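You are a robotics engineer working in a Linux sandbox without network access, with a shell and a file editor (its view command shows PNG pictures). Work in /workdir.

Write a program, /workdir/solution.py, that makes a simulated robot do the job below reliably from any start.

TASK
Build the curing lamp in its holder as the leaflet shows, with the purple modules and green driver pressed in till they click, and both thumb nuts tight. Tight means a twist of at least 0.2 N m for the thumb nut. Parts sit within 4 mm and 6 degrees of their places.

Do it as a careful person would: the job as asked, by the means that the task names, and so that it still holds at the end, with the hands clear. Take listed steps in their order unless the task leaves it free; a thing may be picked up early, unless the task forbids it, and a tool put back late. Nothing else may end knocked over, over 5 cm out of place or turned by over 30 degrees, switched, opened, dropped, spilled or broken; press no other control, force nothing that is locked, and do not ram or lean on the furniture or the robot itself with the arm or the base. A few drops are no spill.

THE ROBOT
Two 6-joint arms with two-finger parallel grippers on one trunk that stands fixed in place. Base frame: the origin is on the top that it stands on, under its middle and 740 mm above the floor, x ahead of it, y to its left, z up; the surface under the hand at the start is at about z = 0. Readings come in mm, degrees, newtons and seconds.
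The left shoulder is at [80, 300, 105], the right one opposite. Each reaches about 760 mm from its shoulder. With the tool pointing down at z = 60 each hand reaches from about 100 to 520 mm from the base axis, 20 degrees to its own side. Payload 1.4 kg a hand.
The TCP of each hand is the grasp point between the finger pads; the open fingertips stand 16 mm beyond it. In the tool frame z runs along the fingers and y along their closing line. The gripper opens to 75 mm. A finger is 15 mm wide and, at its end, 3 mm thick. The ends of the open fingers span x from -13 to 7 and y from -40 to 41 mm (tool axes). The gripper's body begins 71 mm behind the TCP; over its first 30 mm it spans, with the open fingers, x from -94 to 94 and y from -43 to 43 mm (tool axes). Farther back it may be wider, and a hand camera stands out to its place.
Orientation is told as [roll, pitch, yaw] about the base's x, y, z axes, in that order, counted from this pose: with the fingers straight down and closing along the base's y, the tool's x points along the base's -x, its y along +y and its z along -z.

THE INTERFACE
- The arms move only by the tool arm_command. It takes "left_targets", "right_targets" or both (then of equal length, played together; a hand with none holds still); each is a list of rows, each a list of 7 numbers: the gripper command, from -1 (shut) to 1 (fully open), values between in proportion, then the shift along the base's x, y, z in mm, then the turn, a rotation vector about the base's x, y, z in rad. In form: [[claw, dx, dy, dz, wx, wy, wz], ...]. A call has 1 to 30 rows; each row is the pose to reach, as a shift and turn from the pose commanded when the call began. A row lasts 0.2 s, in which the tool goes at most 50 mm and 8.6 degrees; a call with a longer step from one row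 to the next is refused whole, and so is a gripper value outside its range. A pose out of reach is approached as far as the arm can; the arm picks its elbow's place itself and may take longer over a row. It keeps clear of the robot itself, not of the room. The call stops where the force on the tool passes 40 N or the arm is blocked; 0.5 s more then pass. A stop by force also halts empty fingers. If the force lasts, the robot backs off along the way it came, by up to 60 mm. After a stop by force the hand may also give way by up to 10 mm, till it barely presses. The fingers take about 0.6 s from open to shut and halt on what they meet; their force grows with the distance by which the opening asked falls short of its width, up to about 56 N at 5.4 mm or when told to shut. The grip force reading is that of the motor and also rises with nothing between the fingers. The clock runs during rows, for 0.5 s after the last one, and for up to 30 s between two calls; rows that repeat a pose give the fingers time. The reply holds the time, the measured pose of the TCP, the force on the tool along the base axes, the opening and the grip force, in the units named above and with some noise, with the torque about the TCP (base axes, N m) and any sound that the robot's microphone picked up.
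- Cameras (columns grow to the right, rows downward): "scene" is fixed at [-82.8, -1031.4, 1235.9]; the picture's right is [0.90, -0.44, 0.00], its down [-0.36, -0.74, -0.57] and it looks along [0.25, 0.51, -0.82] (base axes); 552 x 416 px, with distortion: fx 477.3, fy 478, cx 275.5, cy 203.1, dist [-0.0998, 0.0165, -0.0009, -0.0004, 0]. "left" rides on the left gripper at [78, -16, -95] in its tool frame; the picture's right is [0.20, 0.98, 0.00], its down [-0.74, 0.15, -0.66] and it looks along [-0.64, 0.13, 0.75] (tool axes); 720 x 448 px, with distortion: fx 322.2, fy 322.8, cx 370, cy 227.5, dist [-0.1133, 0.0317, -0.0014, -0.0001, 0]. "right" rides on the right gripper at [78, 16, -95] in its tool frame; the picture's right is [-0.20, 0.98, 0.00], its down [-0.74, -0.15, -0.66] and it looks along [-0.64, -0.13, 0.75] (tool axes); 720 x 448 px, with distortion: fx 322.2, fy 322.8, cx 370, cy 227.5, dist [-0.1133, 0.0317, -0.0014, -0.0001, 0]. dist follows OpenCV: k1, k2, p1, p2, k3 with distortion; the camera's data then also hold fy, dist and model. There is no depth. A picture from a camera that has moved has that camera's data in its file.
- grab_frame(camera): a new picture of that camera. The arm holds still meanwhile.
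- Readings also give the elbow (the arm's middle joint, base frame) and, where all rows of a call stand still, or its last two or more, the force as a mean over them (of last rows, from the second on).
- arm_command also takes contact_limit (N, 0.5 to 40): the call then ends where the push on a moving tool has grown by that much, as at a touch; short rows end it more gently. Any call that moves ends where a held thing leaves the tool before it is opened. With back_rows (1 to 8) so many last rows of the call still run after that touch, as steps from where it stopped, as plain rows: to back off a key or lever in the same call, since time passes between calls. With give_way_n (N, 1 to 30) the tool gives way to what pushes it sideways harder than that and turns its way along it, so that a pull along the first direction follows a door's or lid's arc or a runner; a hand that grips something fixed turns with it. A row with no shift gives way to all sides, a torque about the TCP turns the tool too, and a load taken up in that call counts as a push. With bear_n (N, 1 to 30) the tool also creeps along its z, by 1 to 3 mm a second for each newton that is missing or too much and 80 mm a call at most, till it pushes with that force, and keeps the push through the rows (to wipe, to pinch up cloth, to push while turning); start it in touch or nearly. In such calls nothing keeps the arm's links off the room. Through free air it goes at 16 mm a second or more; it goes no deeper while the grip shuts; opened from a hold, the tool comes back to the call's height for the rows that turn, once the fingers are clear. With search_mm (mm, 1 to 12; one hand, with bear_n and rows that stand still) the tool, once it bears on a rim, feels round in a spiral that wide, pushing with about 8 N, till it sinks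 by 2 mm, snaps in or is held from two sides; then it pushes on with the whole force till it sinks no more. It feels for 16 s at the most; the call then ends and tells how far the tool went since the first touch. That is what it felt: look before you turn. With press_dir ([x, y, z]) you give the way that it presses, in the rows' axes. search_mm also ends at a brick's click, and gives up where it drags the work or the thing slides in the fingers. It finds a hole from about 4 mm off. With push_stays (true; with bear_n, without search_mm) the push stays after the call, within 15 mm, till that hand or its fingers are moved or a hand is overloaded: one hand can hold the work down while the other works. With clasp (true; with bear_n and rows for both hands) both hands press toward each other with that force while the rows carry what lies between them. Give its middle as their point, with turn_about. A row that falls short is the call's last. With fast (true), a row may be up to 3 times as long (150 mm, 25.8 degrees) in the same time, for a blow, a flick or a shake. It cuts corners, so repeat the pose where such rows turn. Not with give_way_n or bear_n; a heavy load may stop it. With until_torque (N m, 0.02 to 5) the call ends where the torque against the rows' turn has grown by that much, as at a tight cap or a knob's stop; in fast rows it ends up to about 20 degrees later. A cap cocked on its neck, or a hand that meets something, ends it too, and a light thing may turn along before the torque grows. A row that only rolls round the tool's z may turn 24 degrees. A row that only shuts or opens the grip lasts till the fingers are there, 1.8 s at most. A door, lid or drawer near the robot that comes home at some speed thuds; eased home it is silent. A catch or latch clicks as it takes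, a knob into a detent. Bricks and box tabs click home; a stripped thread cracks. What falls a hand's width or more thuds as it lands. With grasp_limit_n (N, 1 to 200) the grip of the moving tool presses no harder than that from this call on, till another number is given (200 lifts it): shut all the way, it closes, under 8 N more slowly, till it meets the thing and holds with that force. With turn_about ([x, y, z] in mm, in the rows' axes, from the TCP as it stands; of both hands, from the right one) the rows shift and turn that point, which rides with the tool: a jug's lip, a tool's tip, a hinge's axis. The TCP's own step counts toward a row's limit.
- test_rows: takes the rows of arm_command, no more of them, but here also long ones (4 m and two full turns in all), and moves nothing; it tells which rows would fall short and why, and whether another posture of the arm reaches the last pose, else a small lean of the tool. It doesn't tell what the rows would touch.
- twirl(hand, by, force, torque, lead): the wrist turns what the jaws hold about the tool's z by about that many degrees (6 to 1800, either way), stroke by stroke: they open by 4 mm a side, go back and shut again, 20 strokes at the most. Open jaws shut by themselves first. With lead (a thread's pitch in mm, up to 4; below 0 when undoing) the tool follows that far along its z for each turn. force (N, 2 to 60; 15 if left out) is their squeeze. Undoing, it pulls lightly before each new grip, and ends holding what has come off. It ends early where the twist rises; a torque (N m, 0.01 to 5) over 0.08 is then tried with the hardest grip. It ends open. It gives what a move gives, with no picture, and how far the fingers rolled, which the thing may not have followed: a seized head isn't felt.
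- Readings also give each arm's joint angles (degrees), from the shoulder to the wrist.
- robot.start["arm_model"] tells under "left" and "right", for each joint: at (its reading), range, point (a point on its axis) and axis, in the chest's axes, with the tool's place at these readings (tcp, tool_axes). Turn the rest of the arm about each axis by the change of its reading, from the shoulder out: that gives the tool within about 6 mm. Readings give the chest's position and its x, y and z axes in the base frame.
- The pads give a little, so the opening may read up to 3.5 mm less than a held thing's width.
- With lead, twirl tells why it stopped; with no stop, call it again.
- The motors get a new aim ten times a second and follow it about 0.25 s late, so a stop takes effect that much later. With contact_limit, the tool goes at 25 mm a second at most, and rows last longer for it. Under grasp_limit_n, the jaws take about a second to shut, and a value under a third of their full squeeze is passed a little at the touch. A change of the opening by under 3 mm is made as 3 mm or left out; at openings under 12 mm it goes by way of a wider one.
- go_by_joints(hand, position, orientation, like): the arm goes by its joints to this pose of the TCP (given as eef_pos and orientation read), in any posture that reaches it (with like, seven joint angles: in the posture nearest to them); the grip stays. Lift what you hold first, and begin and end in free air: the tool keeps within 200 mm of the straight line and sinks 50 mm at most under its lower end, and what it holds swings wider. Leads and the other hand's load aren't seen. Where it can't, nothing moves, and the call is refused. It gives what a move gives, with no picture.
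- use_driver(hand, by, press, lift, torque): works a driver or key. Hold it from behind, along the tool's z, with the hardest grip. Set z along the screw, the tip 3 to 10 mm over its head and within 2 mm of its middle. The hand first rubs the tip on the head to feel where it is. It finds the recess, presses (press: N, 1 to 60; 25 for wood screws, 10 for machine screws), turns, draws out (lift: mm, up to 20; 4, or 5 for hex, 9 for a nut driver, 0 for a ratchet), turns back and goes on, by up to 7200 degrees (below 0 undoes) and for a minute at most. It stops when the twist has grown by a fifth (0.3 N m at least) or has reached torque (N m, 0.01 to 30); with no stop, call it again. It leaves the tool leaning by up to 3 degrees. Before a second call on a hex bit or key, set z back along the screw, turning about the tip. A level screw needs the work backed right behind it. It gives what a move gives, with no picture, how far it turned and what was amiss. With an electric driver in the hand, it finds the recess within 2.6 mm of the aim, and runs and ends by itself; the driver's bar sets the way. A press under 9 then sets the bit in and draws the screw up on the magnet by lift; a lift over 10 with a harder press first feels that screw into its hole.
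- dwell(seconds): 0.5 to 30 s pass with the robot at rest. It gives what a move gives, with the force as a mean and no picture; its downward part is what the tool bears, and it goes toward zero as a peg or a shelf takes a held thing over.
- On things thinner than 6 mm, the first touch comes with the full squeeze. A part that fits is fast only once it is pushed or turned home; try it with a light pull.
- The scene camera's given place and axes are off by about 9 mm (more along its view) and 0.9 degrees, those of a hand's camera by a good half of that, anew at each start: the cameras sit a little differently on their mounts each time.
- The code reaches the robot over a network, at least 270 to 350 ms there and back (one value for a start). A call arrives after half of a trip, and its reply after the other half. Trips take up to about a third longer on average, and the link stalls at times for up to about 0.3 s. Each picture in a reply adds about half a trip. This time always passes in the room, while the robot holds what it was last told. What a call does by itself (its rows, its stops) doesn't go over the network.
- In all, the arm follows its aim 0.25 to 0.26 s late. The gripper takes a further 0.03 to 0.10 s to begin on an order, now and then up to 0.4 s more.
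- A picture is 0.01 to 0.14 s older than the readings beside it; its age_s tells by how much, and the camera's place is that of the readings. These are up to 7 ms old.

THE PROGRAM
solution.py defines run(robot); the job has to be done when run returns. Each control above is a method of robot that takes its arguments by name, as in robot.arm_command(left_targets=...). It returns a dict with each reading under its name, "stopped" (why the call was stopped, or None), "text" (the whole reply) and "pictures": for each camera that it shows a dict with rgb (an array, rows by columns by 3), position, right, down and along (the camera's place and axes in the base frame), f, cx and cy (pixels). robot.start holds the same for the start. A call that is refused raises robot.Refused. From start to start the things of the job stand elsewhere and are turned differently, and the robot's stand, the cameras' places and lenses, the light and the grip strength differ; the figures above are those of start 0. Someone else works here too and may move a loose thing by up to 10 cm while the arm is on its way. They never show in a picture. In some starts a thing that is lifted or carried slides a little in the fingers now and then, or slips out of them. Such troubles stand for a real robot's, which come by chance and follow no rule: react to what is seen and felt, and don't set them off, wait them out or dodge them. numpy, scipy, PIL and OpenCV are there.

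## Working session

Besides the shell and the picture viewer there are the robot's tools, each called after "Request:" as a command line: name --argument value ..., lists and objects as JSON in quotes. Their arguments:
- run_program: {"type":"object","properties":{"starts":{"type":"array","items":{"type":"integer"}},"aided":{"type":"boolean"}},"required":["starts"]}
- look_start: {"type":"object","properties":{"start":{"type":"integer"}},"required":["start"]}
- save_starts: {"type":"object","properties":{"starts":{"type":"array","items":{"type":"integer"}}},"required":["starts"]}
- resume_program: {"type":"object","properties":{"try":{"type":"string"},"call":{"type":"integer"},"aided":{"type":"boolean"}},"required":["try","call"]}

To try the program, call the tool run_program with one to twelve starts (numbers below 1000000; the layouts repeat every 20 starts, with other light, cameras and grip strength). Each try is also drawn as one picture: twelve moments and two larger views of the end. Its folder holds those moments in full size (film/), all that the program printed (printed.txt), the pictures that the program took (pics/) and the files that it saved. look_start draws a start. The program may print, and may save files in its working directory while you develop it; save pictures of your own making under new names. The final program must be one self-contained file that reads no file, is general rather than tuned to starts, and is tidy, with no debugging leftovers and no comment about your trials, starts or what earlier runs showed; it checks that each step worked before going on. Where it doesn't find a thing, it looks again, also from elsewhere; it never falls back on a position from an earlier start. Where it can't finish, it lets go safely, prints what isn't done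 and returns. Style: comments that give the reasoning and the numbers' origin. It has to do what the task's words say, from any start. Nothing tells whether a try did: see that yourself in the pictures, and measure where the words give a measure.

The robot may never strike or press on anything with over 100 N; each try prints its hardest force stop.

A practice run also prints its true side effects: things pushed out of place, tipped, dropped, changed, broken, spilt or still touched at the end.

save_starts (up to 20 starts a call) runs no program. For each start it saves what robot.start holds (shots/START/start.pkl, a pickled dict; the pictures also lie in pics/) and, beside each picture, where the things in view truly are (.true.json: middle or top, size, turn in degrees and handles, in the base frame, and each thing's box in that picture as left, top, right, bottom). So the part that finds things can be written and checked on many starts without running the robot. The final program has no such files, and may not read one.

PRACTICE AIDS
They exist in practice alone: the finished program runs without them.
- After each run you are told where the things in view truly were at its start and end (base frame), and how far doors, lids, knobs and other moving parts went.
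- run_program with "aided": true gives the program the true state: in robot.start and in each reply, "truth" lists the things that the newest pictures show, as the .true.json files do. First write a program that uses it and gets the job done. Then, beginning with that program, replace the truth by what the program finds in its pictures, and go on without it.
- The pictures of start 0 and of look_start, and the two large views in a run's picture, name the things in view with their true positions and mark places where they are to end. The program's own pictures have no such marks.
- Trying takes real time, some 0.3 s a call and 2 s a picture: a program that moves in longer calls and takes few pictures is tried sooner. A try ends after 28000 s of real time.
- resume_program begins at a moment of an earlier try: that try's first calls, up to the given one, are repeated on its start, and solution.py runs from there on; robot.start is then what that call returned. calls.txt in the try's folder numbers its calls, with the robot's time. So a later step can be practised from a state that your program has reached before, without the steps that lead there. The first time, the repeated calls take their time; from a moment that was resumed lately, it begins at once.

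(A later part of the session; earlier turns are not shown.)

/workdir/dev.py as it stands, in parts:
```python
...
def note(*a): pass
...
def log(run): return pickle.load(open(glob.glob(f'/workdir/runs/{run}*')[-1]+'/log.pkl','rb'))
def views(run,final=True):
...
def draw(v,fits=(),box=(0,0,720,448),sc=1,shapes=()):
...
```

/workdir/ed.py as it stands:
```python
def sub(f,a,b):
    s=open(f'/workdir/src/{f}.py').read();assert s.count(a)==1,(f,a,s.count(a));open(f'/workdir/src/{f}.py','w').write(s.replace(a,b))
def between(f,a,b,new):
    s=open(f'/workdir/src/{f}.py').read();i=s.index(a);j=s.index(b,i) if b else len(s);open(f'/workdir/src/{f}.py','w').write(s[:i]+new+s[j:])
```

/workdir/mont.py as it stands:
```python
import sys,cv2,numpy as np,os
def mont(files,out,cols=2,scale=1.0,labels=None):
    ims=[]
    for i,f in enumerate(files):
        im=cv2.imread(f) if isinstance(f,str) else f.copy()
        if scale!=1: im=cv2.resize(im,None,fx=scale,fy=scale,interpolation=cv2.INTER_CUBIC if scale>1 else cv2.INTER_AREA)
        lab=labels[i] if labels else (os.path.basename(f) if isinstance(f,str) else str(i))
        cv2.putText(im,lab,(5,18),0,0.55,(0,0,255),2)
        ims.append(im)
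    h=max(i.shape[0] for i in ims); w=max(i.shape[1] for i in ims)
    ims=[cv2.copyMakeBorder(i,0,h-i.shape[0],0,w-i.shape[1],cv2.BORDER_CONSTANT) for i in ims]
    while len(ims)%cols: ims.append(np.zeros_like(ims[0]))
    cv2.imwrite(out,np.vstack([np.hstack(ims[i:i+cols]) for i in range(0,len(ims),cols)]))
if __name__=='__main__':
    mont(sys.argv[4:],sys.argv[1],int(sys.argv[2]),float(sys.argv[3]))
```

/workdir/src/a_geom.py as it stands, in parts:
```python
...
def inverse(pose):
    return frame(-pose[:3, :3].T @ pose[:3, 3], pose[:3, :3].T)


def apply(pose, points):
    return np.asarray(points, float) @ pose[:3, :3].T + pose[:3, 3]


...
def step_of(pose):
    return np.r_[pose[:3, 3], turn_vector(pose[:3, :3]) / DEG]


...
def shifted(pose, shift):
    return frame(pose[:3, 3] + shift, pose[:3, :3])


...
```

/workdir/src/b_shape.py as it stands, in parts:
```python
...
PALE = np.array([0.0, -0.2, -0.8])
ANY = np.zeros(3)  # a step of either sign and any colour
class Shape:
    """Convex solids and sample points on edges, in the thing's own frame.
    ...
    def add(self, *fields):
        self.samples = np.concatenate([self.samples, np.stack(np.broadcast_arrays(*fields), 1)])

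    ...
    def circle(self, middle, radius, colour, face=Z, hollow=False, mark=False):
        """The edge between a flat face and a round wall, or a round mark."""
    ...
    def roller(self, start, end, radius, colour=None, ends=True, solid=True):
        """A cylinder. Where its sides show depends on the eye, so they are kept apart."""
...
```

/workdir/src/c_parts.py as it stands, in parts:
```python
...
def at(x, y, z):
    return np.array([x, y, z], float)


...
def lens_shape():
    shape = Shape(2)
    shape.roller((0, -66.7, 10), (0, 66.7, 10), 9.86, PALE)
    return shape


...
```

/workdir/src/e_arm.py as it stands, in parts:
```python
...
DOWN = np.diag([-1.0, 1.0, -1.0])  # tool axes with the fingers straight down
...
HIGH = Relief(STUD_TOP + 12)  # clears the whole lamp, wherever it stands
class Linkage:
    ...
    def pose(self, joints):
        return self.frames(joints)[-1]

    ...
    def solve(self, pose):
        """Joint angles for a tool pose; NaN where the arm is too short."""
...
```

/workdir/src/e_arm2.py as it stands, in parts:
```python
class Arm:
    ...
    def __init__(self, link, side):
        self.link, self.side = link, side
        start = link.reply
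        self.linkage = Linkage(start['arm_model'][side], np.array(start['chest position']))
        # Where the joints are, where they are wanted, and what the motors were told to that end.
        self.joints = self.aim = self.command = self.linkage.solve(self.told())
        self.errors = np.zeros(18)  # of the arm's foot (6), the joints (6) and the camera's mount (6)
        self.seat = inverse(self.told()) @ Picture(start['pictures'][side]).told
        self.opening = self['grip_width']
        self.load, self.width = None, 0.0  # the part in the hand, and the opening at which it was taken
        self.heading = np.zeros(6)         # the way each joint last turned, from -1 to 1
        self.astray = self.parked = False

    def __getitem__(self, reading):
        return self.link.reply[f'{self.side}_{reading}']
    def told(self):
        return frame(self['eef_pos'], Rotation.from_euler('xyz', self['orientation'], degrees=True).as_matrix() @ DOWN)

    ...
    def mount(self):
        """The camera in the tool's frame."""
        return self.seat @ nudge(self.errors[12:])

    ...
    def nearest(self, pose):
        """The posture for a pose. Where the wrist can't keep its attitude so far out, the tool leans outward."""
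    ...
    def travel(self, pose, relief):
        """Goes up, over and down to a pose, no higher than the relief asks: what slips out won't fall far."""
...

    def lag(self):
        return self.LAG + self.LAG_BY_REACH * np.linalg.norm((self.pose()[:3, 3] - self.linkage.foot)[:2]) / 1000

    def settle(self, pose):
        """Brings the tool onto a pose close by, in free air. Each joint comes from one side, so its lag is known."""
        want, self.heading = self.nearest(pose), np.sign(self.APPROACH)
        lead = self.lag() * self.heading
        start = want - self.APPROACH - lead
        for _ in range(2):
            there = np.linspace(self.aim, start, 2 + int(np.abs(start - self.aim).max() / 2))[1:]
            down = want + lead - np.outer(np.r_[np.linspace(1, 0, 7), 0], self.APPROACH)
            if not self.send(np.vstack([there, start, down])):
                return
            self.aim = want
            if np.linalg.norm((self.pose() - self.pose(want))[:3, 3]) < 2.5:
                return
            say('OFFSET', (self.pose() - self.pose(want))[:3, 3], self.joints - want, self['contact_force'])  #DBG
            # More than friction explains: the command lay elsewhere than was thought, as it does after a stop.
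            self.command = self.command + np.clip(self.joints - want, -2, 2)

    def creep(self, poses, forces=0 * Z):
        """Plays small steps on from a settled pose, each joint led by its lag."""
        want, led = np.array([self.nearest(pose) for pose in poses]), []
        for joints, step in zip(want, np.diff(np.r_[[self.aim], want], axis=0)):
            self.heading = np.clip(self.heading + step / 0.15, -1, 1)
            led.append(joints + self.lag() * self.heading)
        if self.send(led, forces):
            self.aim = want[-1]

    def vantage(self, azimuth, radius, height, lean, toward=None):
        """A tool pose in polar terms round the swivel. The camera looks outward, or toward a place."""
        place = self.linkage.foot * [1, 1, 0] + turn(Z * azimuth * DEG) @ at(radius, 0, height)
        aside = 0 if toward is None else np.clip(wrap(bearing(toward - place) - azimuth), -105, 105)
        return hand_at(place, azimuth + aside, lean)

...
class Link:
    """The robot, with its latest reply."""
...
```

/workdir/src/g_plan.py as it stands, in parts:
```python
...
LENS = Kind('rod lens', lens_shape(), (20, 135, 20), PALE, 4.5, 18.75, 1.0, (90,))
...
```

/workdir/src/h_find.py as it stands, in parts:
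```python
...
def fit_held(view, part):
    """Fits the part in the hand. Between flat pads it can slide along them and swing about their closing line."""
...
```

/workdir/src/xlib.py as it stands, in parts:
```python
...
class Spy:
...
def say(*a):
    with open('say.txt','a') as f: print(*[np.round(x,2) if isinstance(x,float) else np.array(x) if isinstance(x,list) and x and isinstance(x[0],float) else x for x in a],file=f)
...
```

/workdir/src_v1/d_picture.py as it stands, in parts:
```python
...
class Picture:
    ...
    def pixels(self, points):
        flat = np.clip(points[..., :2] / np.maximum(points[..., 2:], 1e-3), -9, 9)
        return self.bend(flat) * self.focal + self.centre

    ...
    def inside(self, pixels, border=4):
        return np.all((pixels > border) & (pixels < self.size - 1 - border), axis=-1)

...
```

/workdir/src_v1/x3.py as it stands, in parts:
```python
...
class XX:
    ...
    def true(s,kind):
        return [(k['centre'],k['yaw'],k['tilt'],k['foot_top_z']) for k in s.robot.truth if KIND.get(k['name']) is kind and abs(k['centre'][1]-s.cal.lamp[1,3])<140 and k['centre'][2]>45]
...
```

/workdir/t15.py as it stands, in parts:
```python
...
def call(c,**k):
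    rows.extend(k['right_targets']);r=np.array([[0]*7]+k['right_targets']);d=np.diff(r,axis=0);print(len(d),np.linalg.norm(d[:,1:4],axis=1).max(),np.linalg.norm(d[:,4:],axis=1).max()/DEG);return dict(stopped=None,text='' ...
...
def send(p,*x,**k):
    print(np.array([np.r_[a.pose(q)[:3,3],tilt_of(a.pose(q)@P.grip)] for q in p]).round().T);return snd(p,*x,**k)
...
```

```bash
cd /workdir && sed -n 250,470p src/i_job.py && cat src/xlib.py mk.py ed.py st.sh pf.py && cat dev.py
```

```text
            self.lamp.pose = view.camera() @ fit.pose

    def things(self, but):
        return [self.lamp] + [part for part in self.loose if part is not but]

    # ----- Moving a part -----

    def plan(self, kind, goal):
        for _ in range(2):
            if not self.known(kind):
                self.survey(kind)
            way = min((best_transfer(self.arms, part, goal, kind.guide, self.things(part)) for part in self.known(kind)),
                      key=lambda way: way.cost)
            if way.cost < np.inf:
                return way
            say('NO WAY', kind.name, [(p.kind.name, p.pose[:3, 3]) for p in self.loose])  #DBG
            self.loose = []  # what seems to be in the way may have been moved, or misread
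        raise Trouble(f'the {kind.name} is out of reach')

    def refit(self, view, part, span, twist):
        fit = fit_standing(view, part.kind, part.pose, [self.lamp], span, twist)
        say('refit', span, round(fit.share, 2), fit.count, round(evidence(fit, view.picture), 2), step_of(inverse(part.pose) @ view.camera() @ fit.pose), (view.camera() @ fit.pose)[2, 3].round(1))  #DBG
        if fit.share > 0.55:
            part.pose, part.merit = level(view.camera() @ fit.pose), np.inf
        return fit.share > 0.55

    def pick(self, way):
        """Looks at the part from above and from close by, and takes it. Returns whether it is in the hand."""
        arm, part, kind = way.arm, way.part, way.part.kind
        part.pose = way.origin

        def tool(height):
            return shifted(part.pose @ way.grasp.pose, height * Z)

        free = kind.size[2] - kind.tip  # the fingertips are over the part from this height on
        arm.opening = way.grasp.opening
        self.travel(arm, tool(free + 35) @ frame(X * kind.size[1] / 4))  # drawn back, to have both ends in view
        view = self.look(arm)
        mark('hover')  #DBG
        there = self.refit(view, part, 20, 6)
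        if there:
            self.notice(view)
            if effort(arm, tool(0), arm.opening, 15, self.things(part)) == np.inf:
                say('REPLAN')  #DBG
                return False
            arm.follow(arm.line(tool(free + 16)), arm.line(tool(14))[-1:])
            arm.settle(tool(4))
            view = self.look(arm)
            mark('near')  #DBG
            there = self.refit(view, part, 3, 0)
        if there:
            arm.settle(tool(0))
            say('at grasp', step_of(inverse(tool(0)) @ arm.pose()))  #DBG
            arm.grip(0, grasp_limit_n=kind.squeeze)
            say('grip', arm['grip_width'], arm['grip_force'])  #DBG
            there = abs(arm['grip_width'] - way.grasp.width + 1) < 3
        self.loose.remove(part)
        if not there:
            say('NOT THERE', true_near(part.pose, kind))  #DBG
            arm.grip(way.grasp.opening)
            self.notice(view)
            return False
        part.grip = inverse(arm.pose()) @ part.pose
        part.grip[1, 3] = 0  # the fingers have centred it
        arm.load, arm.width = part, arm['grip_width']
        return True

    def check_grip(self, view):
        part = view.arm.load
        fit = fit_held(view, part)
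        grip = view.arm.mount() @ fit.pose
        say('in hand', round(fit.share, 2), fit.count, step_of(grip @ inverse(part.grip)), 'tip', apply(inverse(grip), 16 * Z)[2].round(1))  #DBG
        if fit.share > 0.45:
            part.grip = grip
            view.held = [(part.shape, grip)]

    def align(self, fitting):
        """Brings the held part just over its guide. Part and lamp show in one picture, so the arm's errors drop out."""
        arm, guide = fitting.arm, fitting.kind.guide
        self.travel(arm, fitting.tool(guide + 20))  # from here the seat shows in front of the part
        for span in (7, 3, 3, 3):
            if not arm.holds():
                return False
            view = self.look(arm)
            mark('over' if span > 3 else 'close')  #DBG
            self.check_grip(view)
            self.track_lamp(view, span)
            say('aligned', fitting.offset())  #DBG
            if np.linalg.norm((fitting.offset() - (guide + 3) * Z) * [1, 1, 0.4]) < 0.9:
                break
            arm.settle(fitting.tool(guide + 3))
        return arm.holds()

    def release(self, way):
        arm, part = way.arm, way.part
        arm.send([arm.joints])  # ends the push, or the hand would drop as the fingers open
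        part.pose, arm.load = arm.pose() @ part.grip, None
        arm.grip(min(way.grasp.width + 10, 75))
        arm.go(shifted(arm.pose(), (part.kind.size[2] + 20) * Z))

    def deliver(self, way):
        """Takes the held part to its seat and lets go of it. Returns whether it got there."""
        arm, part = way.arm, way.part
        fitting = Fitting(arm, self.lamp, way.goal)
        for _ in range(5):
            if self.align(fitting) and fitting.insert():
                self.release(way)
                return True
            if not arm.holds():
                say('LOST', arm['grip_width'], arm.pose()[:3, 3], true_near(arm.pose(), part.kind, self, arm))  #DBG
                arm.load, part.merit = None, -np.inf
                self.loose.append(part)  # it may well have fallen back to where it stood
                return False
            say('AGAIN', stamp())  #DBG
        raise Trouble(f'the {part.kind.name} does not go in')

    def seated(self, arm, part, seat):
        """Where the part has come to lie on the base, if that is its seat."""
        view = self.look(arm)
        mark('after')  #DBG
        self.track_lamp(view, 4, [part])
        expected = inverse(view.camera()) @ self.lamp.pose @ seat
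        fit = Fit(view.picture, part.shape, expected, (2, 2, 0.5, 1, 1, 0.01 if part.kind.round else 1), view.covers([self.lamp]), 6)
        miss = step_of(inverse(expected) @ fit.pose)
        say('seated', round(fit.share, 2), fit.count, miss, true_near(self.lamp.pose @ seat, part.kind))  #DBG
        return seat @ upright(miss[:3] * [1, 1, 0], miss[5]) if fit.share > 0.55 and part.kind in (HOUSING, HOOD, LENS) else seat

    def mount(self, kind, seat):
        for _ in range(8):
            way = self.plan(kind, self.lamp.pose @ seat)
            say('==', kind.name, way.arm.side, 'lean', way.grasp.lean, 'cost', round(way.cost, 1), way.part.pose[:3, 3], 'known', len(self.loose), stamp())  #DBG
            if self.pick(way) and self.deliver(way):
                return self.seated(way.arm, way.part, seat)
        raise Trouble(f'the {kind.name} could not be mounted')

    # ----- The nuts -----

    def stroke(self, arm, pose, grasp):
        """The postures of the widest clockwise turn that the arm can give a nut."""
        tools = [pose @ upright(0 * Z, yaw) @ grasp.pose for yaw in range(0, 360, 5)]
        postures = sorted((arm.solve(tool) for tool in tools if effort(arm, tool, 36, 8, []) < np.inf), key=lambda joints: joints[5])
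        gaps = np.flatnonzero(np.diff([joints[5] for joints in postures]) > 8) + 1
        return max(np.split(np.array(postures), gaps), key=len)

    def tighten(self, seat):
        """Runs a nut down in strokes of the wrist, and pulls it tight."""
        end = shifted(seat, -6 * Z)  # where it ends; the pads are long enough for all the way
        arm, grasp = max(((arm, Grasp(NUT, 0, lean)) for arm in self.arms for lean in (0, 6, 12, 18)),
                         key=lambda choice: len(self.stroke(choice[0], self.lamp.pose @ end, choice[1])) - 1.5 * choice[1].lean)
        path = self.stroke(arm, self.lamp.pose @ end, grasp)
        say('stroke', arm.side, grasp.lean, 5 * len(path), stamp())  #DBG
        if len(path) < 12:
            raise Trouble('a thumb nut is out of reach')
        arm.opening = 38
        self.travel(arm, shifted(arm.pose(path[len(path) // 2]), 25 * Z))
        self.track_lamp(self.look(arm), 7, [Thing(NUT.shape, self.lamp.pose @ seat)])
        path = self.stroke(arm, self.lamp.pose @ end, grasp)
        arm.go(arm.pose(path[len(path) // 2]), 0.3)
        arm.follow(path[len(path) // 2::-1], pace=3, fast=True)
        idle = []
        for _ in range(3000 // (5 * len(path))):  # 6 mm of a 1 mm thread take 2200 degrees
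            arm.grip(0, grasp_limit_n=35)
            if abs(arm['grip_width'] - 25) > 3:
                raise Trouble('a thumb nut came off its stud')
            arm.follow(path, pace=3, fast=True)
            twist = arm['moment'][2]
            say('turned', twist, arm['contact_force'], arm['grip_width'])  #DBG
            arm.grip(36)
            arm.follow(path[::-1], pace=3, fast=True)
            if len(idle) > 2 and twist > np.median(idle) + 0.08 and self.pull_tight(arm, path, np.median(idle)):
                arm.go(shifted(arm.pose(), 30 * Z))
                return
            idle.append(twist)
        raise Trouble('a thumb nut does not get tight')

    def pull_tight(self, arm, path, idle):
        """Turns on in small steps with the full grip till the twist is well over the 0.2 N m that is asked."""
        arm.grip(0, grasp_limit_n=200)
        twist = 0.0
        for joints in path[1:11]:
            arm.send([joints] * 2)
            twist = max(twist, arm['moment'][2] - idle)
            say('tight', round(twist, 2), arm['moment'][2], arm['contact_force'], arm.joints[5].round(1))  #DBG
            if twist > 0.35:
                break
        arm.grip(36)
        arm.follow(path[:1])
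        return twist > 0.28

    def build(self):
        if self.lamp is None:  #DBG
            self.prepare()  #DBG
        #FINAL self.prepare()
        while self.steps:
            save(self)  #DBG
            kind, y, z = self.steps[0]
            seat = self.mount(kind, frame((0, y, z)))
            if kind is NUT:
                self.tighten(seat)
                seat = shifted(seat, -5.5 * Z)
            self.lamp.shape.members.append((kind.shape, seat))
            self.steps.pop(0)

    def withdraw(self):
        for arm in self.link.arms:
            if arm.load is None:
                arm.park()


def run(robot):
    robot = Spy(robot)  #DBG
    job = Job(robot)
    job = restore(job, robot)  #DBG
    try:
        job.build()
    except Trouble as trouble:
        print(f'Not done, as {trouble}:', ', '.join(step[0].name for step in job.steps))
    finally:  #DBG
        finish(job)  #DBG
    job.withdraw()
import pickle,io,os,time
np.set_printoptions(precision=1,suppress=True,linewidth=200)
LOG=[];CALLS=[0];SPY=[None];OUT=[]
KIND={'light module':MODULE,'reflector':REFLECTOR,'thumb nut':NUT,'driver block':DRIVER,'lamp housing':HOUSING,'glare hood':HOOD,'rod lens':LENS}
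class Spy:
    def __init__(s,robot): s.r=robot;s.start=robot.start;s.Refused=robot.Refused;s.truth=robot.start.get('truth');SPY[0]=s;s.clock=0;s.job=None;LOG.append(('start',robot.start))
    def __getattr__(s,n):
        def f(**k):
            t=time.time();r=getattr(s.r,n)(**k);CALLS[0]+=1;s.clock=r.get('clock',s.clock)
            if r.get('truth'): s.truth=r['truth']
            LOG.append(('call',CALLS[0],n,k,{a:b for a,b in r.items() if a!='pictures'},time.time()-t))
            extra=[l for l in r['text'].split('\n') if not l.startswith(('left','right','clock','chest'))]
            if extra and n!='grab_frame' and extra!=['heard: snap']: say('!!',CALLS[0],'|'.join(extra)[:200])
            if n=='grab_frame':
                j=s.job;a=j.link.arms[k['camera']=='left']
                LOG.append(['pic',a.side,'',dict(call=CALLS[0],reply={q:b for q,b in j.link.reply.items() if q!='pictures'},joints=a.joints.copy(),errors=a.errors.copy(),lamp=None if j.lamp is None else j.lamp.pose,done=len(STEPS)-len(j.steps),load=None if a.load is None else (a.load.kind.name,a.load.grip),loose=[(p.kind.name,p.pose) for p in j.loose]),r['pictures'][a.side],r.get('truth')])
            return r
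        return f
def say(*a):
    with open('say.txt','a') as f: print(*[np.round(x,2) if isinstance(x,float) else np.array(x) if isinstance(x,list) and x and isinstance(x[0],float) else x for x in a],file=f)
def note(*a): LOG.append(('note',CALLS[0])+a)
def mark(tag): [l for l in LOG if l[0]=='pic'][-1][2]=tag
def stamp(): return f'call {CALLS[0]} t {SPY[0].clock} cpu {time.process_time():.0f}'
def true_near(pose,kind,job=None,arm=None):
    if SPY[0].truth is None: return ''
    if job: job.look(arm)
    c=[k for k in SPY[0].truth if KIND.get(k['name']) is kind]
    if not c: return 'unseen'
    k=min(c,key=lambda k:np.linalg.norm(np.array(k['centre'][:2])-pose[:2,3]));return 'TRUE',k['centre'],k['yaw'],k['tilt'],k['foot_top_z'][0]
SHARED={n:globals()[n] for n in 'MODULE DRIVER REFLECTOR HOUSING LENS HOOD NUT BASE LAMP CAMERA'.split()}
SHARED.update({n+'.shape':k.shape for n,k in list(SHARED.items())[:7]})
def save(job):
    class P(pickle.Pickler):
        def persistent_id(s,o):
            if isinstance(o,Spy): return 'robot'
            if isinstance(o,type) and globals().get(o.__name__) is o and o.__module__==Spy.__module__: return o.__name__
            for n,v in SHARED.items():
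                if v is o: return n
    with open(f's{CALLS[0]}.pkl','wb') as f: P(f).dump((CALLS[0],job))
def restore(job,robot):
    if RESUME:
        class U(pickle.Unpickler):
            def persistent_load(s,p): return robot if p=='robot' else SHARED.get(p) or globals()[p]
        CALLS[0],job=U(open(RESUME,'rb')).load()
    robot.job=job;return job
def finish(job):
    LOG.append(('end',[a.errors for a in job.link.arms],job.calibration.lamp))
    pickle.dump(LOG,open('log.pkl','wb'));print('left',len(job.steps),stamp())
#!/usr/bin/env python
"""mk.py [final | resume-file]"""
import sys,re,py_compile
arg=sys.argv[1] if len(sys.argv)>1 else ''
R=lambda n:open(f'/workdir/src/{n}.py').read().strip('\n')+'\n\n\n'
head=''.join(map(R,'a_geom b_shape c_parts d_picture e_arm e_arm2 f_view g_plan h_find'.split()));job=R('i_job')
if arg=='final':
    s=''.join(l.replace('#FINAL ','') for l in (head+job).splitlines(True) if not l.rstrip().endswith('#DBG'))
else:
    if arg: job=job.replace('    job = Job(robot)\n','    job = None\n')
    s=head+f'RESUME={arg!r}\n'+R('xlib')+job
open('/workdir/solution.py','w').write(s.rstrip('\n')+'\n');py_compile.compile('/workdir/solution.py',doraise=True)
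def sub(f,a,b):
    s=open(f'/workdir/src/{f}.py').read();assert s.count(a)==1,(f,a,s.count(a));open(f'/workdir/src/{f}.py','w').write(s.replace(a,b))
def between(f,a,b,new):
    s=open(f'/workdir/src/{f}.py').read();i=s.index(a);j=s.index(b,i) if b else len(s);open(f'/workdir/src/{f}.py','w').write(s[:i]+new+s[j:])
#!/bin/sh
grep -v "^!! [0-9]* stops so far: [0-9]*, the hardest at [0-9]* N$" runs/$1/say.txt | awk -v pat="$2" '$0~pat{p=1} p' | cut -c1-${4:-130} | head -${3:-40}
# pf.py run calls|tags kind cols box scale: pictures with the held part's and the lamp's believed outlines
from dev import *
run,tags=sys.argv[1:3];cols=int(sys.argv[3]) if len(sys.argv)>3 else 2
A=views(run);V=[v for v in A if str(v.call) in tags.split(',')] or [v for v in A if v.kind.name.endswith(tags)][:6]
box=eval(sys.argv[4]) if len(sys.argv)>4 else (0,0,720,330);sc=float(sys.argv[5]) if len(sys.argv)>5 else 1
ims=[]
for v in V:
    F=[]
    if v.part is not None:
        F.append(fit_held(v,v.part));v.held=[(v.part.shape,v.arm.mount()@F[0].pose)]
    if v.tag in('over','close','after'): F.append(fit_lamp(v,v.lamp,[],7 if v.tag=='over' else 3))
    ims.append(draw(v,F,box,sc))
mont(ims,'v/a.png',cols,labels=[f'{v.call} {v.tag}' for v in V])
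import pickle,json,glob,sys,time
def note(*a): pass
say=mark=note
for _f in 'a_geom b_shape c_parts d_picture e_arm e_arm2 f_view g_plan h_find'.split(): exec(compile(open(f'/workdir/src/{_f}.py').read(),_f,'exec'))
from mont import mont
np.set_printoptions(precision=2,suppress=True,linewidth=200)
class Fake:
    def __init__(s,start): s.start=start
KIND={'light module':MODULE,'reflector':REFLECTOR,'thumb nut':NUT,'driver block':DRIVER,'lamp housing':HOUSING,'glare hood':HOOD,'rod lens':LENS}
KIND.update({k.name:k for k in list(KIND.values())})
def truepose(k): return upright((*k['centre'][:2],0 if k['name']=='finned lamp base' else k['foot_top_z'][0]),k['yaw']+(0 if k['name']=='rod lens' else 90))
def log(run): return pickle.load(open(glob.glob(f'/workdir/runs/{run}*')[-1]+'/log.pkl','rb'))
def views(run,final=True):
    L=log(run);start=L[0][1]
    if 'arm_model' not in start or len(start.get('pictures',{}))<3: start=log(L[-1][3])[0][1]
    link=Link(Fake(start));V=[]
    for a,e in zip(link.arms,L[-1][1]): a.errors=e
    for l in L:
        if l[0]!='pic': continue
        d=l[3];link.reply=d['reply'];a=link.arms[l[1]=='left'];a.joints=d['joints'];a.load=None
        if d['load']: a.load=Part(KIND[d['load'][0]],None);a.load.grip=d['load'][1]
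        v=View(a,l[4]);v.tag,v.truth,v.d,v.part,v.call=l[2],l[5],d,a.load,d['call']
        v.lamp=Thing(Assembly((BASE,np.eye(4)),*[(k.shape,frame((0,y,z-5.5*(k is NUT)))) for k,y,z in STEPS[:d['done']]]),L[-1][2] if d['lamp'] is None else d['lamp'])
        v.kind=STEPS[min(d['done'],11)][0];V.append(v)
    return V
def draw(v,fits=(),box=(0,0,720,448),sc=1,shapes=()):
    im=cv2.resize((255*(v.picture.rgb[box[1]:box[3],box[0]:box[2],::-1]/255)**.75).astype(np.uint8),None,fx=sc,fy=sc,interpolation=cv2.INTER_CUBIC)
    def dots(P,cols):
        for p,c in zip(P,cols): cv2.circle(im,tuple(np.round(((p-box[:2]+.5)*sc-.5)*8).astype(int)),8,c,-1,cv2.LINE_AA,3)
    for f in fits:
        if f.count: dots(v.picture.pixels(apply(f.pose,f.place)),[(0,255,0) if ok else (0,0,255) for ok in f.found])
    for s,p in shapes:
        P=v.picture.outline(s,p,[])[1];dots(P,[(0,255,255)]*len(P))
    return im
```

```bash
cd /workdir && cat mkx.sh src/x4.py && ls runs | tail -16 && cat t17.py && cat t16.py | head -30
```

```text
#!/bin/sh
cd /workdir/src; (cat a_geom.py b_shape.py c_parts.py d_picture.py e_arm.py e_arm2.py f_view.py g_plan.py h_find.py; echo "RESUME=''"; cat xlib.py $1.py) > ../solution.py
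def run(robot):
    robot=Spy(robot);link=Link(robot);arm=link.arms[0];rng=np.random.default_rng(0)
    SW=np.array([.7,.7,1,-1.5,.9,.9])
    for r,lean in ((240,0),(380,6),(480,12)):
        P0=arm.vantage(-65,r,70,lean);arm.travel(P0)
        lag=np.array([.3,.15,.38,.3,.35,.32])+np.array([0,1.2,.3,0,0,0])*r/1000
        for name,n,f in (('fast',4,1),('slow',8,1),('wide',8,1.6)):
          E=[];TR=[]
          for k in range(3):
            trim=.7*lag*np.sign(SW);e=[]
            for i in range(3):
                P=shifted(P0,rng.uniform(-1.5,1.5,3));w=arm.nearest(P)
                arm.send([w-SW*f-trim]*2+list(w+trim-SW*f*np.r_[np.linspace(1,0,n+1),0][:,None]))
                e.append(turn(Z*65*DEG)@(arm.pose()-arm.pose(w))[:3,3]);trim=trim+.8*(w-arm.joints);TR.append(trim)
            W=[arm.nearest(shifted(P,-h*Z)) for h in (1,2,3,4,4)];arm.send(W+trim);e.append(turn(Z*65*DEG)@(arm.pose()-arm.pose(W[-1]))[:3,3])
            E.append(e)
          say(r,name,*np.sqrt((np.array(E)**2).mean(0)),'trim',100*np.mean(TR,0).round(2),100*np.std(TR,0).round(2),arm.joints)
021_start20
022_start21
022_start22
023_start21
024_start40
024_start41
024_start42
024_start43
024_start44
024_start46
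024_start47
024_start48
024_start52
024_start53
024_start57
024_start58
from dev import *
ims=[]
for run in ('024_start52','024_start43'):
  for v in views(run):
    if v.kind is REFLECTOR and v.tag=='hover' and len(ims)<(4 if run[-2:]=='52' else 5):
        P=min([p for n,p in v.d['loose'] if n=='reflector'],key=lambda p:np.linalg.norm((p-v.arm.pose(v.joints))[:2,3]))
        f=fit_standing(v,REFLECTOR,P,[v.lamp],20,6);g=Fit(v.picture,REFLECTOR.shape,inverse(v.camera())@P,(6,6,5,1,1,.01),v.covers([]),6);print(v.call,f.share,g.share)
        c=v.picture.pixels(f.pose[:3,3]).astype(int);box=(c[0]-50,c[1]-35,c[0]+50,c[1]+65)
        ims.append(np.vstack([draw(v,[],box,2.6),draw(v,[f],box,2.6),draw(v,[g],box,2.6)]))
mont(ims,'v/a.png',5)
from dev import *
R=[]
for run in sorted(glob.glob('runs/024*')):
    run=run[5:];L=log(run);link=Link(Fake(L[0][1]));cmd={a.side:a.told() for a in link.arms};bad=set();load={}
    pics=[l for l in L if l[0]=='pic']
    for l in L:
        if l[0]!='call' or l[2]!='arm_command': continue
        link.reply=l[4]
        for a in link.arms:
            rows=l[3].get(a.side+'_targets')
            if rows is None: continue
            b=cmd[a.side];P=[frame(b[:3,3]+r[1:4],turn(r[4:])@b[:3,:3]) for r in rows];cmd[a.side]=P[-1]
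            if l[4]['stopped'] or 'out of reach' in l[4]['text']: bad.add(a.side)
            if a.side in bad or len(P)<10: continue
            J=np.array([a.linkage.solve(p) for p in P[-8:]])
            if np.abs((J[6]-J[0])-a.APPROACH).max()<.1 and np.abs(J[7]-J[6]).max()<.01:
                m=a.linkage.solve(a.told());held=a['grip_force']>5
                w=0
                if held: w=[KIND[p[3]['load'][0]].weight for p in pics if p[3]['load'] and p[3]['call']<l[1]][-1]
                if abs(a['contact_force'][2])>3.5: continue
                lag=(J[-1]-a.linkage.torques(m,w*Z)/a.STIFFNESS-m)*np.sign(a.APPROACH)
                R.append([int(run[-2:]),a.side=='left',l[1],w,np.linalg.norm((a.told()[:3,3]-a.linkage.foot)[:2]),*lag,*m])
R=np.array(R);pickle.dump(R,open('lag.pkl','wb'))
for s,h in sorted({(r[0],r[1]) for r in R}):
    A=R[(R[:,0]==s)&(R[:,1]==h)];print(int(s),int(h),len(A),A[:,5:11].mean(0),A[:,5:11].std(0))
lagm=Arm.LAG+Arm.LAG_BY_REACH*R[:,4:5]/1000;E=R[:,5:11]-lagm
print('resid',E.mean(0),E.std(0))
same=(R[1:,0]==R[:-1,0])&(R[1:,1]==R[:-1,1]);near=same&(np.abs(R[1:,11:]-R[:-1,11:]).max(1)<4)
for n,k in (('near',near),('far',same&~near)): print(n,k.sum(),np.array([np.corrcoef(E[1:][k,j],E[:-1][k,j])[0,1] for j in range(6)]))
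for j in range(6): print(j,np.linalg.lstsq(np.c_[np.ones(len(R)),R[:,4]/1000,R[:,3]],R[:,5+j],rcond=None)[0])
```

```bash
cd /workdir && cat > e.py <<'EOF'
from ed import *
between('e_arm2','    def lag(self):','    def creep(','''    def lag(self):
        reach = np.linalg.norm((self.pose()[:3, 3] - self.linkage.foot)[:2]) / 1000
        return self.LAG + self.LAG_BY_REACH * reach + self.trim

    def settle(self, pose, tolerance):
        """Brings the tool onto a pose close by, in free air.

        Each joint comes from one side, so its lag is known but for chance; a few tries take care of that.
        """
        want, self.heading = self.nearest(pose), np.sign(self.APPROACH)
        for count in range(5):
            lead = self.lag() * self.heading
            start = want - self.APPROACH - lead
            there = np.linspace(self.aim, start, 2 + int(np.abs(start - self.aim).max() / 2))[1:]
            down = want + lead - np.outer(np.r_[np.linspace(1, 0, 7), 0], self.APPROACH)
            if not self.send(np.vstack([there, start, down])):
                return
            self.aim, miss = want, (self.pose() - self.pose(want))[:3, 3]
            note('settle', count, tolerance, miss, self.trim)  #DBG
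            if np.linalg.norm(miss) > 4:  # more than friction explains: something is in the way
                say('OFFSET', miss, self.joints - want, self['contact_force'])  #DBG
                return
            self.trim = np.clip(self.trim + 0.3 * (want - self.joints) * self.heading, -0.3, 0.3)
            if np.linalg.norm(miss * [1, 1, 0.4]) < tolerance * (1 + count / 6):
                return

''')
sub('e_arm2',"        self.astray = self.parked = False\n\n    def __getitem__","        self.trim = np.zeros(6)            # what this arm's lag differs by from the usual\n        self.astray = self.parked = False\n\n    def __getitem__")
EOF
python e.py
cat > src/x5.py <<'EOF'
def run(robot):
    robot=Spy(robot);link=Link(robot);arm=link.arms[0]
    def probe(tag,P):
        E=[]
        for i in range(3):
            arm.trim=np.zeros(6);arm.settle(P,99);E.append((arm.pose()-P)[:3,3])
        say(tag,*E,arm.joints-arm.aim)
    def sync(J):
        Q=arm.linkage.pose(J);t=time.time()
        r=link.call('go_by_joints',hand='right',position=Q[:3,3].tolist(),orientation=Rotation.from_matrix(Q[:3,:3]@DOWN).as_euler('xyz',degrees=True).tolist())
        say('gbj',(arm.told()-Q)[:3,3],r['clock'],time.time()-t,r['text'][-200:].replace('\n','|'));arm.aim=arm.command=J
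    for r,lean in ((240,0),(450,10)):
        P=arm.vantage(-65,r,150,lean);arm.travel(P,HIGH);probe('plain',P)
        link.call('arm_command',right_targets=[[1,6,-5,7,.02,-.02,.02]]*2);probe('offset',P)
        sync(arm.solve(shifted(P,20*Z)));probe('synced',P)
        link.call('arm_command',right_targets=[[1,-6,5,7,-.02,-.02,.02]]*2)
        sync(arm.joints);probe('synced in place',P)
EOF
./mkx.sh x5
```

```text
(no output)
```

Request:
run_program --starts '[0]' --aided true

```text
start 0: the program crashed; ended at 65 s after 25 calls; force stops 0; side effects: none; picture: runs/025_start0/film.png
truly, at the start (base frame, mm): reflector middle [297.0, 132.0, 18.0], turned -109.0 degrees; reflector middle [275.0, 66.0, 18.0], turned -109.0 degrees; reflector middle [252.0, -1.0, 18.0], turned -109.0 degrees; lamp housing middle [345.0, 42.0, 32.0], turned -109.0 degrees; rod lens middle [322.0, -670.0, 22.0], turned 1.0 degrees; glare hood middle [393.0, -669.0, 16.0], turned -89.0 degrees; light module middle [234.0, 154.0, 11.0], turned -109.0 degrees; light module middle [211.0, 87.0, 11.0], turned -109.0 degrees; light module middle [189.0, 21.0, 11.0], turned -109.0 degrees; thumb nut middle [252.0, -677.0, 12.0], turned -89.0 degrees; thumb nut middle [254.0, -747.0, 12.0], turned -89.0 degrees; driver block middle [255.0, -597.0, 22.0], turned -89.0 degrees; finned lamp base middle [310.0, -300.0, 60.0], turned -90.0 degrees; leaflet middle [618.0, -400.0, 133.0], turned -76.0 degrees; kitting tray middle [282.0, 63.0, 7.0], turned -109.0 degrees; lens cradle middle [322.0, -670.0, 12.0], turned -89.0 degrees
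truly, at the end (base frame, mm): reflector middle [297.0, 132.0, 18.0], turned -109.0 degrees; reflector middle [275.0, 66.0, 18.0], turned -109.0 degrees; reflector middle [252.0, -1.0, 18.0], turned -109.0 degrees; lamp housing middle [345.0, 42.0, 32.0], turned -109.0 degrees; rod lens middle [322.0, -670.0, 22.0], turned 1.0 degrees; glare hood middle [393.0, -669.0, 16.0], turned -89.0 degrees; light module middle [234.0, 154.0, 11.0], turned -109.0 degrees; light module middle [211.0, 87.0, 11.0], turned -109.0 degrees; light module middle [189.0, 21.0, 11.0], turned -109.0 degrees; thumb nut middle [252.0, -677.0, 12.0], turned -89.0 degrees; thumb nut middle [254.0, -747.0, 12.0], turned -89.0 degrees; driver block middle [255.0, -597.0, 22.0], turned -89.0 degrees; lens cradle middle [322.0, -670.0, 12.0], turned -89.0 degrees; kitting tray middle [327.0, -670.0, 7.0], turned -89.0 degrees; kitting tray middle [282.0, 63.0, 7.0], turned -109.0 degrees; finned lamp base middle [310.0, -300.0, 60.0], turned -90.0 degrees
  r = _umath_linalg.det(a, signature=signature)
Traceback (most recent call last):
  File "solution.py", line 1316, in run
    sync(arm.solve(shifted(P,20*Z)));probe('synced',P)
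    ~~~~^^^^^^^^^^^^^^^^^^^^^^^^^^^^
  File "solution.py", line 1311, in sync
    r=link.call('go_by_joints',hand='right',position=Q[:3,3].tolist(),orientation=Rotation.from_matrix(Q[:3,:3]@DOWN).as_euler('xyz',degrees=True).tolist())
                                                                                  ~~~~~~~~~~~~~~~~~~~~^^^^^^^^^^^^^^^
  File "scipy/spatial/transform/_rotation.pyx", line 1159, in scipy.spatial.transform._rotation.Rotation.from_matrix
numpy.linalg.LinAlgError: SVD did not converge
```

```bash
cd /workdir && cat runs/025*/say.txt | cut -c1-330
```

```text
plain [ 0.3  0.3 -0.1] [-0.6  0.5  0.1] [-0.2 -0.   0.2] [ 0.   0.1 -0.1  0.1  0.1  0.2]
OFFSET [ 5.6 -4.7  6.6] [-0.   2.3 -3.8  2.3 -1.4 -1.3] [-0.9  0.   1.2]
OFFSET [ 5.5 -4.4  8. ] [-0.   2.  -3.8  2.3 -1.5 -1.4] [-0.6 -0.4  1.6]
OFFSET [ 5.5 -5.6  7.4] [-0.   2.4 -4.2  2.5 -1.3 -1.2] [ 1.2 -2.5  2. ]
offset [ 5.6 -4.7  6.6] [ 5.5 -4.4  8. ] [ 5.5 -5.6  7.4] [-0.   2.4 -4.2  2.5 -1.3 -1.2]
gbj [ 0.2 -0.3 -4.3] 23.5 0.65 : 0.1|right_joint angles: [-64.9, 4.1, 0.0, 91.2, 85.6, 90.0, -0.1]|right_elbow: [77.0, -335.0, 368.0]|chest position: [0.1, 0.0, 105.0]|chest axes: [[1.0, 0.0, 0.0], [0.0, 1.0, 0.0], [0.0, 0.0, 1.0]]
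synced [ 0.2  0.4 -0.7] [-0.1  0.9 -0.1] [-0.1  0.9  0.4] [-0.   0.1 -0.1  0.3 -0.1  0.1]
gbj [ 0.1 -0.3 -0.1] 34.6 0.44 : 0.1|right_joint angles: [-65.2, 0.9, 0.0, 97.2, 81.4, 90.0, -1.1]|right_elbow: [69.6, -321.9, 369.1]|chest position: [0.1, 0.0, 105.0]|chest axes: [[1.0, 0.0, 0.0], [0.0, 1.0, 0.0], [0.0, 0.0, 1.0]]
synced in place [-0.8 -0.6  0.5] [-0.7 -0.1 -0. ] [-0.9 -0.   0.3] [-0.   0.  -0.1  0.2  0.2 -0.1]
plain [ 0.4  0.7 -0.1] [ 0.5  0.1 -2.1] [ 0.6  0.5 -1.6] [ 0.1  0.4 -0.4  0.4  0.2  0.3]
OFFSET [ 3.1 -1.8  1.9] [-0.   2.6 -5.1  2.8 -0.9 -0.5] [ 0.2 -1.9  1.7]
offset [ 3.1 -1.8  1.9] [ 2.4 -1.5  0.9] [ 2.6 -1.9  1. ] [-0.   2.  -3.8  1.9 -0.6 -0.2]
```

```bash
cd /workdir && for r in 46 42 47; do echo == $r; grep -E "^(stroke|turned|tight|started|!!)" runs/024_start$r/say.txt | grep -v "stops so far" | cut -c1-110 | awk '/^turned/{n++; last2=last; last=$0; next} {if(n){print "  ("n" strokes) "last2; print "  "last; n=0}; print}' ; done; grep -c SEARCH runs/024*/say.txt | tr '\n' ' '
```

```text
== 46
started 165 [ 0.1  0.7 -1. ] [-0.4 -0.3  0.1]
stroke right 0 245 call 279 t 697.7 cpu 228
  (7 strokes) turned 0.07 [ 0.3 -0.2  0.5] 25.0
  turned 0.08 [ 3.5 -0.5  1.3] 25.0
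!! 313 stopped in row 13 (right hand): the held thing left the tool; the commanded pose is now the measured on
  (1 strokes) turned 0.08 [ 3.5 -0.5  1.3] 25.0
  turned 0.0 [ 0.1 -0.4 -0.1] 0.0
!! 317 stopped in row 13 (right hand): the held thing left the tool; the commanded pose is now the measured on
  (1 strokes) turned 0.0 [ 0.1 -0.4 -0.1] 0.0
  turned -0.02 [-0.3 -0.1  0.5] 0.0
!! 321 stopped in row 8 (right hand): the held thing left the tool; the commanded pose is now the measured one
  (2 strokes) turned 0.07 [-1.2  0.   0.2] 0.0
  turned 0.42 [ 3.8 -2.4  2.6] 25.0
tight 0.42 0.48 [-1.1  0.1  0.7] -110.4
started 160 [-0.6  1.7 -1.7] [-0.1 -0.1  0.1]
stroke right 0 250 call 356 t 880.8 cpu 232
  (8 strokes) turned 0.06 [5.  3.  0.5] 25.1
  turned 0.4 [2.1 0.6 1.1] 25.0
tight 0.44 0.51 [-1.8 -1.7  1. ] -113.1
== 42
started 195 [-1.   0.9 -0.5] [-0.2  0.1  0. ]
stroke right 0 245 call 288 t 731.9 cpu 224
  (8 strokes) turned 0.06 [2.5 0.6 1. ] 24.8
  turned 0.23 [4.8 1.4 3.3] 25.3
tight 0.16 0.23 [-1.2 -1.4 -0.3] -108.5
tight 0.16 0.18 [-2.6 -2.7 -0.7] -103.0
tight 0.16 0.23 [-2.1 -1.8  0.1] -97.7
tight 0.36 0.43 [-0.3 -1.4 -0.5] -93.5
started 125 [-2.1 -0.7 -0.8] [-0.1  0.1  0.1]
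stroke left 6 240 call 357 t 882.0 cpu 228
  (8 strokes) turned 0.09 [ 0.1 -0.6  0.7] 25.1
  turned 0.2 [ 2.5 -4.9  2.8] 25.3
tight 0.14 0.21 [-2.9  1.9  0.5] -110.4
tight 0.29 0.36 [-2.   1.8  0.3] -106.3
tight 0.47 0.54 [ 1.3 -4.2 -0.3] -101.7
== 47
started 200 [ 1.3  0.3 -1.2] [-0.3 -0.2  0. ]
stroke right 0 250 call 266 t 643.8 cpu 163
  (7 strokes) turned 0.08 [ 4.2 -2.2  2.2] 24.8
  turned 0.16 [ 2.3 -2.7  2.1] 24.8
tight 0.05 0.12 [-0.7 -0.2 -0.5] -107.7
tight 0.12 0.19 [-3.1 -0.6  0.4] -102.6
tight 0.14 0.21 [ 1.  -0.5 -0.1] -97.8
tight 0.14 0.2 [-1.8 -0.3  0.4] -92.7
tight 0.24 0.31 [-1.5 -0.2  0.1] -88.2
tight 0.31 0.38 [-2.1 -0.1  0.2] -83.9
tight 0.34 0.41 [-2.1  0.1  0.2] -79.4
tight 0.4 0.47 [-3.1 -0.9  0.4] -74.8
started 195 [-1.   0.5 -0.7] [0.1 0.  0.1]
stroke right 0 250 call 343 t 813.3 cpu 167
  (7 strokes) turned 0.08 [3.8 0.3 1.3] 24.8
  turned 0.26 [ 1.  -1.   1.8] 24.8
tight 0.1 0.19 [-2.8 -1.2 -0.2] -108.8
tight 0.12 0.22 [-2.2 -1.8  0.6] -103.7
tight 0.19 0.29 [-1.1 -2.1 -0.1] -98.9
tight 0.26 0.35 [-0.9 -2.8  0.4] -93.7
tight 0.34 0.43 [-2.1 -2.4 -0.4] -89.2
tight 0.44 0.53 [-2.8 -3.3 -0.3] -84.9
runs/024_start40/say.txt:15 runs/024_start41/say.txt:0 runs/024_start42/say.txt:4 runs/024_start43/say.txt:15 runs/024_start44/say.txt:4 runs/024_start46/say.txt:1 runs/024_start47/say.txt:1 runs/024_start48/say.txt:1 runs/024_start52/say.txt:2 runs/024_start53/say.txt:3 runs/024_start57/say.txt:0 runs/024_start58/say.txt:15 
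```

```bash
cd /workdir && python - <<'EOF'
import json
for k in json.load(open('shots/0/pics/000_scene.true.json')) if False else []: print(k)
import glob,pickle
L=pickle.load(open('runs/024_start42/log.pkl','rb'))
seen=set()
for l in L:
    if l[0]=='pic' and l[5]:
        for k in l[5]:
            if k['name'] in('lens cradle','kitting tray','rod lens') and k['name'] not in seen: seen.add(k['name']);print(k)
EOF
cat > t18.py <<'EOF'
from dev import *
import copy
def lens2():
    shape=lens_shape()
    for y in (-66.7,66.7):
        for f in (Y,-Y): shape.circle(at(0,y,10),9.86,ANY,f,mark=True)
    return shape
class Clear(Shape):
    def blocks(s,eye,points,reach=1.0,margin=0.0):
        return Shape.blocks(s,eye,points,reach,margin)&(np.asarray(reach)>1 if np.ndim(reach) else True)
S2=lens2();S2.__class__=Clear;S1=LENS.shape
for run in sorted(glob.glob('runs/024*')):
    g0=None;o=[]
    for v in views(run[5:]):
        if v.part is not None and v.part.kind is LENS:
            if g0 is None: g0=v.part.grip
            r=[]
            for S in (S1,S2):
                LENS.shape=v.part.shape=S;v.part.grip=g0;f=fit_held(v,v.part);r.append(f'{step_of(inverse(g0)@v.arm.mount()@f.pose)[1]:.1f}/{f.share:.2f}')
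            o.append(' '.join(r))
    print(run[-2:],' | '.join(o))
EOF
OMP_NUM_THREADS=1 python t18.py
```

```text
{'name': 'rod lens', 'centre': [307.0, -425.0, 22.0], 'size': [20.0, 20.0, 135.0], 'yaw': -14.0, 'tilt': 90, 'foot_top_z': [12.0, 32.0]}
{'name': 'lens cradle', 'centre': [307.0, -425.0, 12.0], 'size': [100.0, 36.0, 16.0], 'yaw': -104.0, 'tilt': 0, 'foot_top_z': [4.0, 20.0]}
{'name': 'kitting tray', 'centre': [312.0, -427.0, 7.0], 'size': [250.0, 240.0, 14.0], 'yaw': -104.0, 'tilt': 0, 'foot_top_z': [0.0, 14.0]}
40 0.4/0.83 0.3/0.73 | 0.2/0.95 0.1/0.82 | 0.3/0.90 0.2/0.79
41 
42 0.7/0.74 0.9/0.67 | 0.7/0.82 0.7/0.72 | 0.6/0.85 0.5/0.75
43 
44 -0.1/0.72 -0.1/0.62 | 0.1/0.92 0.1/0.81 | -0.1/0.88 -0.2/0.80 | 0.0/0.85 -0.1/0.80
46 0.1/0.83 -0.1/0.70 | 0.1/0.88 0.1/0.79 | 0.1/0.88 0.1/0.80 | 0.2/0.88 0.1/0.77
47 1.4/0.88 1.5/0.77 | 1.4/0.94 1.5/0.80 | 1.4/0.93 1.5/0.82
48 -1.0/0.79 -0.8/0.67 | -1.1/0.88 -1.1/0.75 | -1.2/0.87 -1.2/0.78 | -1.2/0.89 -1.2/0.76
52 6.3/0.72 2.4/0.63 | 1.7/0.83 1.6/0.75 | 1.4/0.86 1.4/0.76 | 1.6/0.86 1.6/0.74
53 1.9/0.80 1.9/0.71 | 0.7/0.87 0.9/0.79 | 0.8/0.88 0.7/0.80 | 0.8/0.94 0.9/0.82
57 1.6/0.80 0.6/0.73 | 1.5/0.90 0.5/0.83
58 8.1/0.76 8.0/0.67 | -0.2/0.89 -0.4/0.78 | -0.6/0.89 -2.4/0.70 | -0.3/0.81 -0.2/0.76
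```

```bash
cd /workdir && cat > t19.py <<'EOF'
from dev import *
ims=[]
for run,idx in (('024_start58',(0,1,2)),('024_start52',(0,1)),('024_start53',(0,))):
    V=[v for v in views(run) if v.part is not None and v.part.kind is LENS]
    for i in idx:
        v=V[i];v.part.grip=V[0].d['load'][1]
        P=inverse(v.arm.mount())@v.part.grip
        ends=[v.picture.pixels(apply(P,at(0,y,10))) for y in (-66.7,66.7)];print(ends)
        c=min(ends,key=lambda p:p[1] if v.picture.inside(p) else 1e9).astype(int);box=(c[0]-45,max(0,c[1]-35),c[0]+45,max(0,c[1]-35)+80)
        ims.append(np.vstack([draw(v,[],box,2.4),draw(v,[],box,2.4,[(LENS.shape,P)])]))
mont(ims,'v/a.png',6)
EOF
OMP_NUM_THREADS=1 python t19.py | head -2
```

```text
[array([318.96,  47.05]), array([392.25, 282.47])]
[array([318.96,  47.05]), array([392.25, 282.47])]
```

View /workdir/v/a.png

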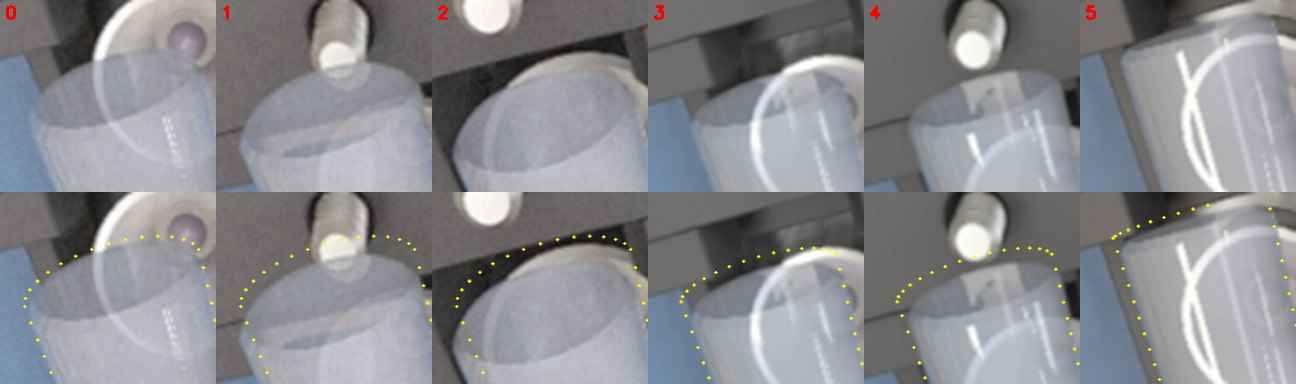

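```bash
cd /workdir && cat > t18.py <<'EOF'
from dev import *
def lens2(col):
    shape = Shape(2)
    for end in (-Y, Y):
        shape.circle(66.7 * end + 10 * Z, 9.86, PALE, end, hollow=True, mark=True)
    shape.samples = shape.samples[shape.samples[:, 0, 2] > 11]
    for end in (-Y, Y):
        shape.circle(66.7 * end + 10 * Z, 9.86, col, end)
    shape.roller((0, -66.7, 10), (0, 66.7, 10), 9.86, PALE, ends=False)
    return shape
S1=lens2(PALE);S2=lens2(ANY)
for run in sorted(glob.glob('runs/024*')):
    g0=None;o=[]
    for v in views(run[5:]):
        if v.part is not None and v.part.kind is LENS:
            if g0 is None: g0=v.part.grip
            r=[]
            for S in (S1,S2):
                LENS.shape=v.part.shape=S;v.part.grip=g0;f=fit_held(v,v.part);r.append(f'{step_of(inverse(g0)@v.arm.mount()@f.pose)[1]:.1f}/{f.share:.2f}')
            o.append(' '.join(r))
    print(run[-2:],' | '.join(o))
EOF
OMP_NUM_THREADS=1 python t18.py
```

```text
40 1.0/0.66 0.7/0.71 | 0.2/0.85 0.2/0.85 | 0.5/0.80 0.5/0.84
41 
42 0.6/0.67 0.6/0.67 | 0.7/0.74 0.7/0.74 | 0.5/0.79 0.5/0.78
43 
44 0.1/0.68 0.1/0.68 | 0.1/0.84 0.1/0.85 | -0.1/0.83 -0.1/0.83 | -0.0/0.81 0.0/0.80
46 -0.2/0.72 -0.2/0.75 | 0.1/0.80 0.1/0.81 | 0.1/0.80 0.1/0.77 | 0.1/0.79 0.1/0.80
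47 1.2/0.83 1.2/0.82 | 1.1/0.82 1.1/0.82 | 1.2/0.88 1.3/0.91
48 -0.9/0.71 -0.9/0.72 | -1.1/0.78 -1.1/0.77 | -1.2/0.81 -1.2/0.82 | -1.6/0.75 -1.6/0.76
52 1.0/0.64 1.0/0.67 | 1.7/0.80 1.9/0.75 | 1.4/0.78 1.4/0.79 | 1.6/0.77 1.6/0.78
53 2.0/0.68 0.9/0.70 | 0.9/0.86 -0.8/0.87 | 0.9/0.81 0.9/0.84 | 0.8/0.85 0.8/0.84
57 0.4/0.78 0.5/0.80 | 0.2/0.87 0.1/0.89
58 8.0/0.66 1.2/0.71 | -0.3/0.80 0.6/0.69 | -2.4/0.83 -2.4/0.83 | -1.6/0.69 -1.0/0.64
```

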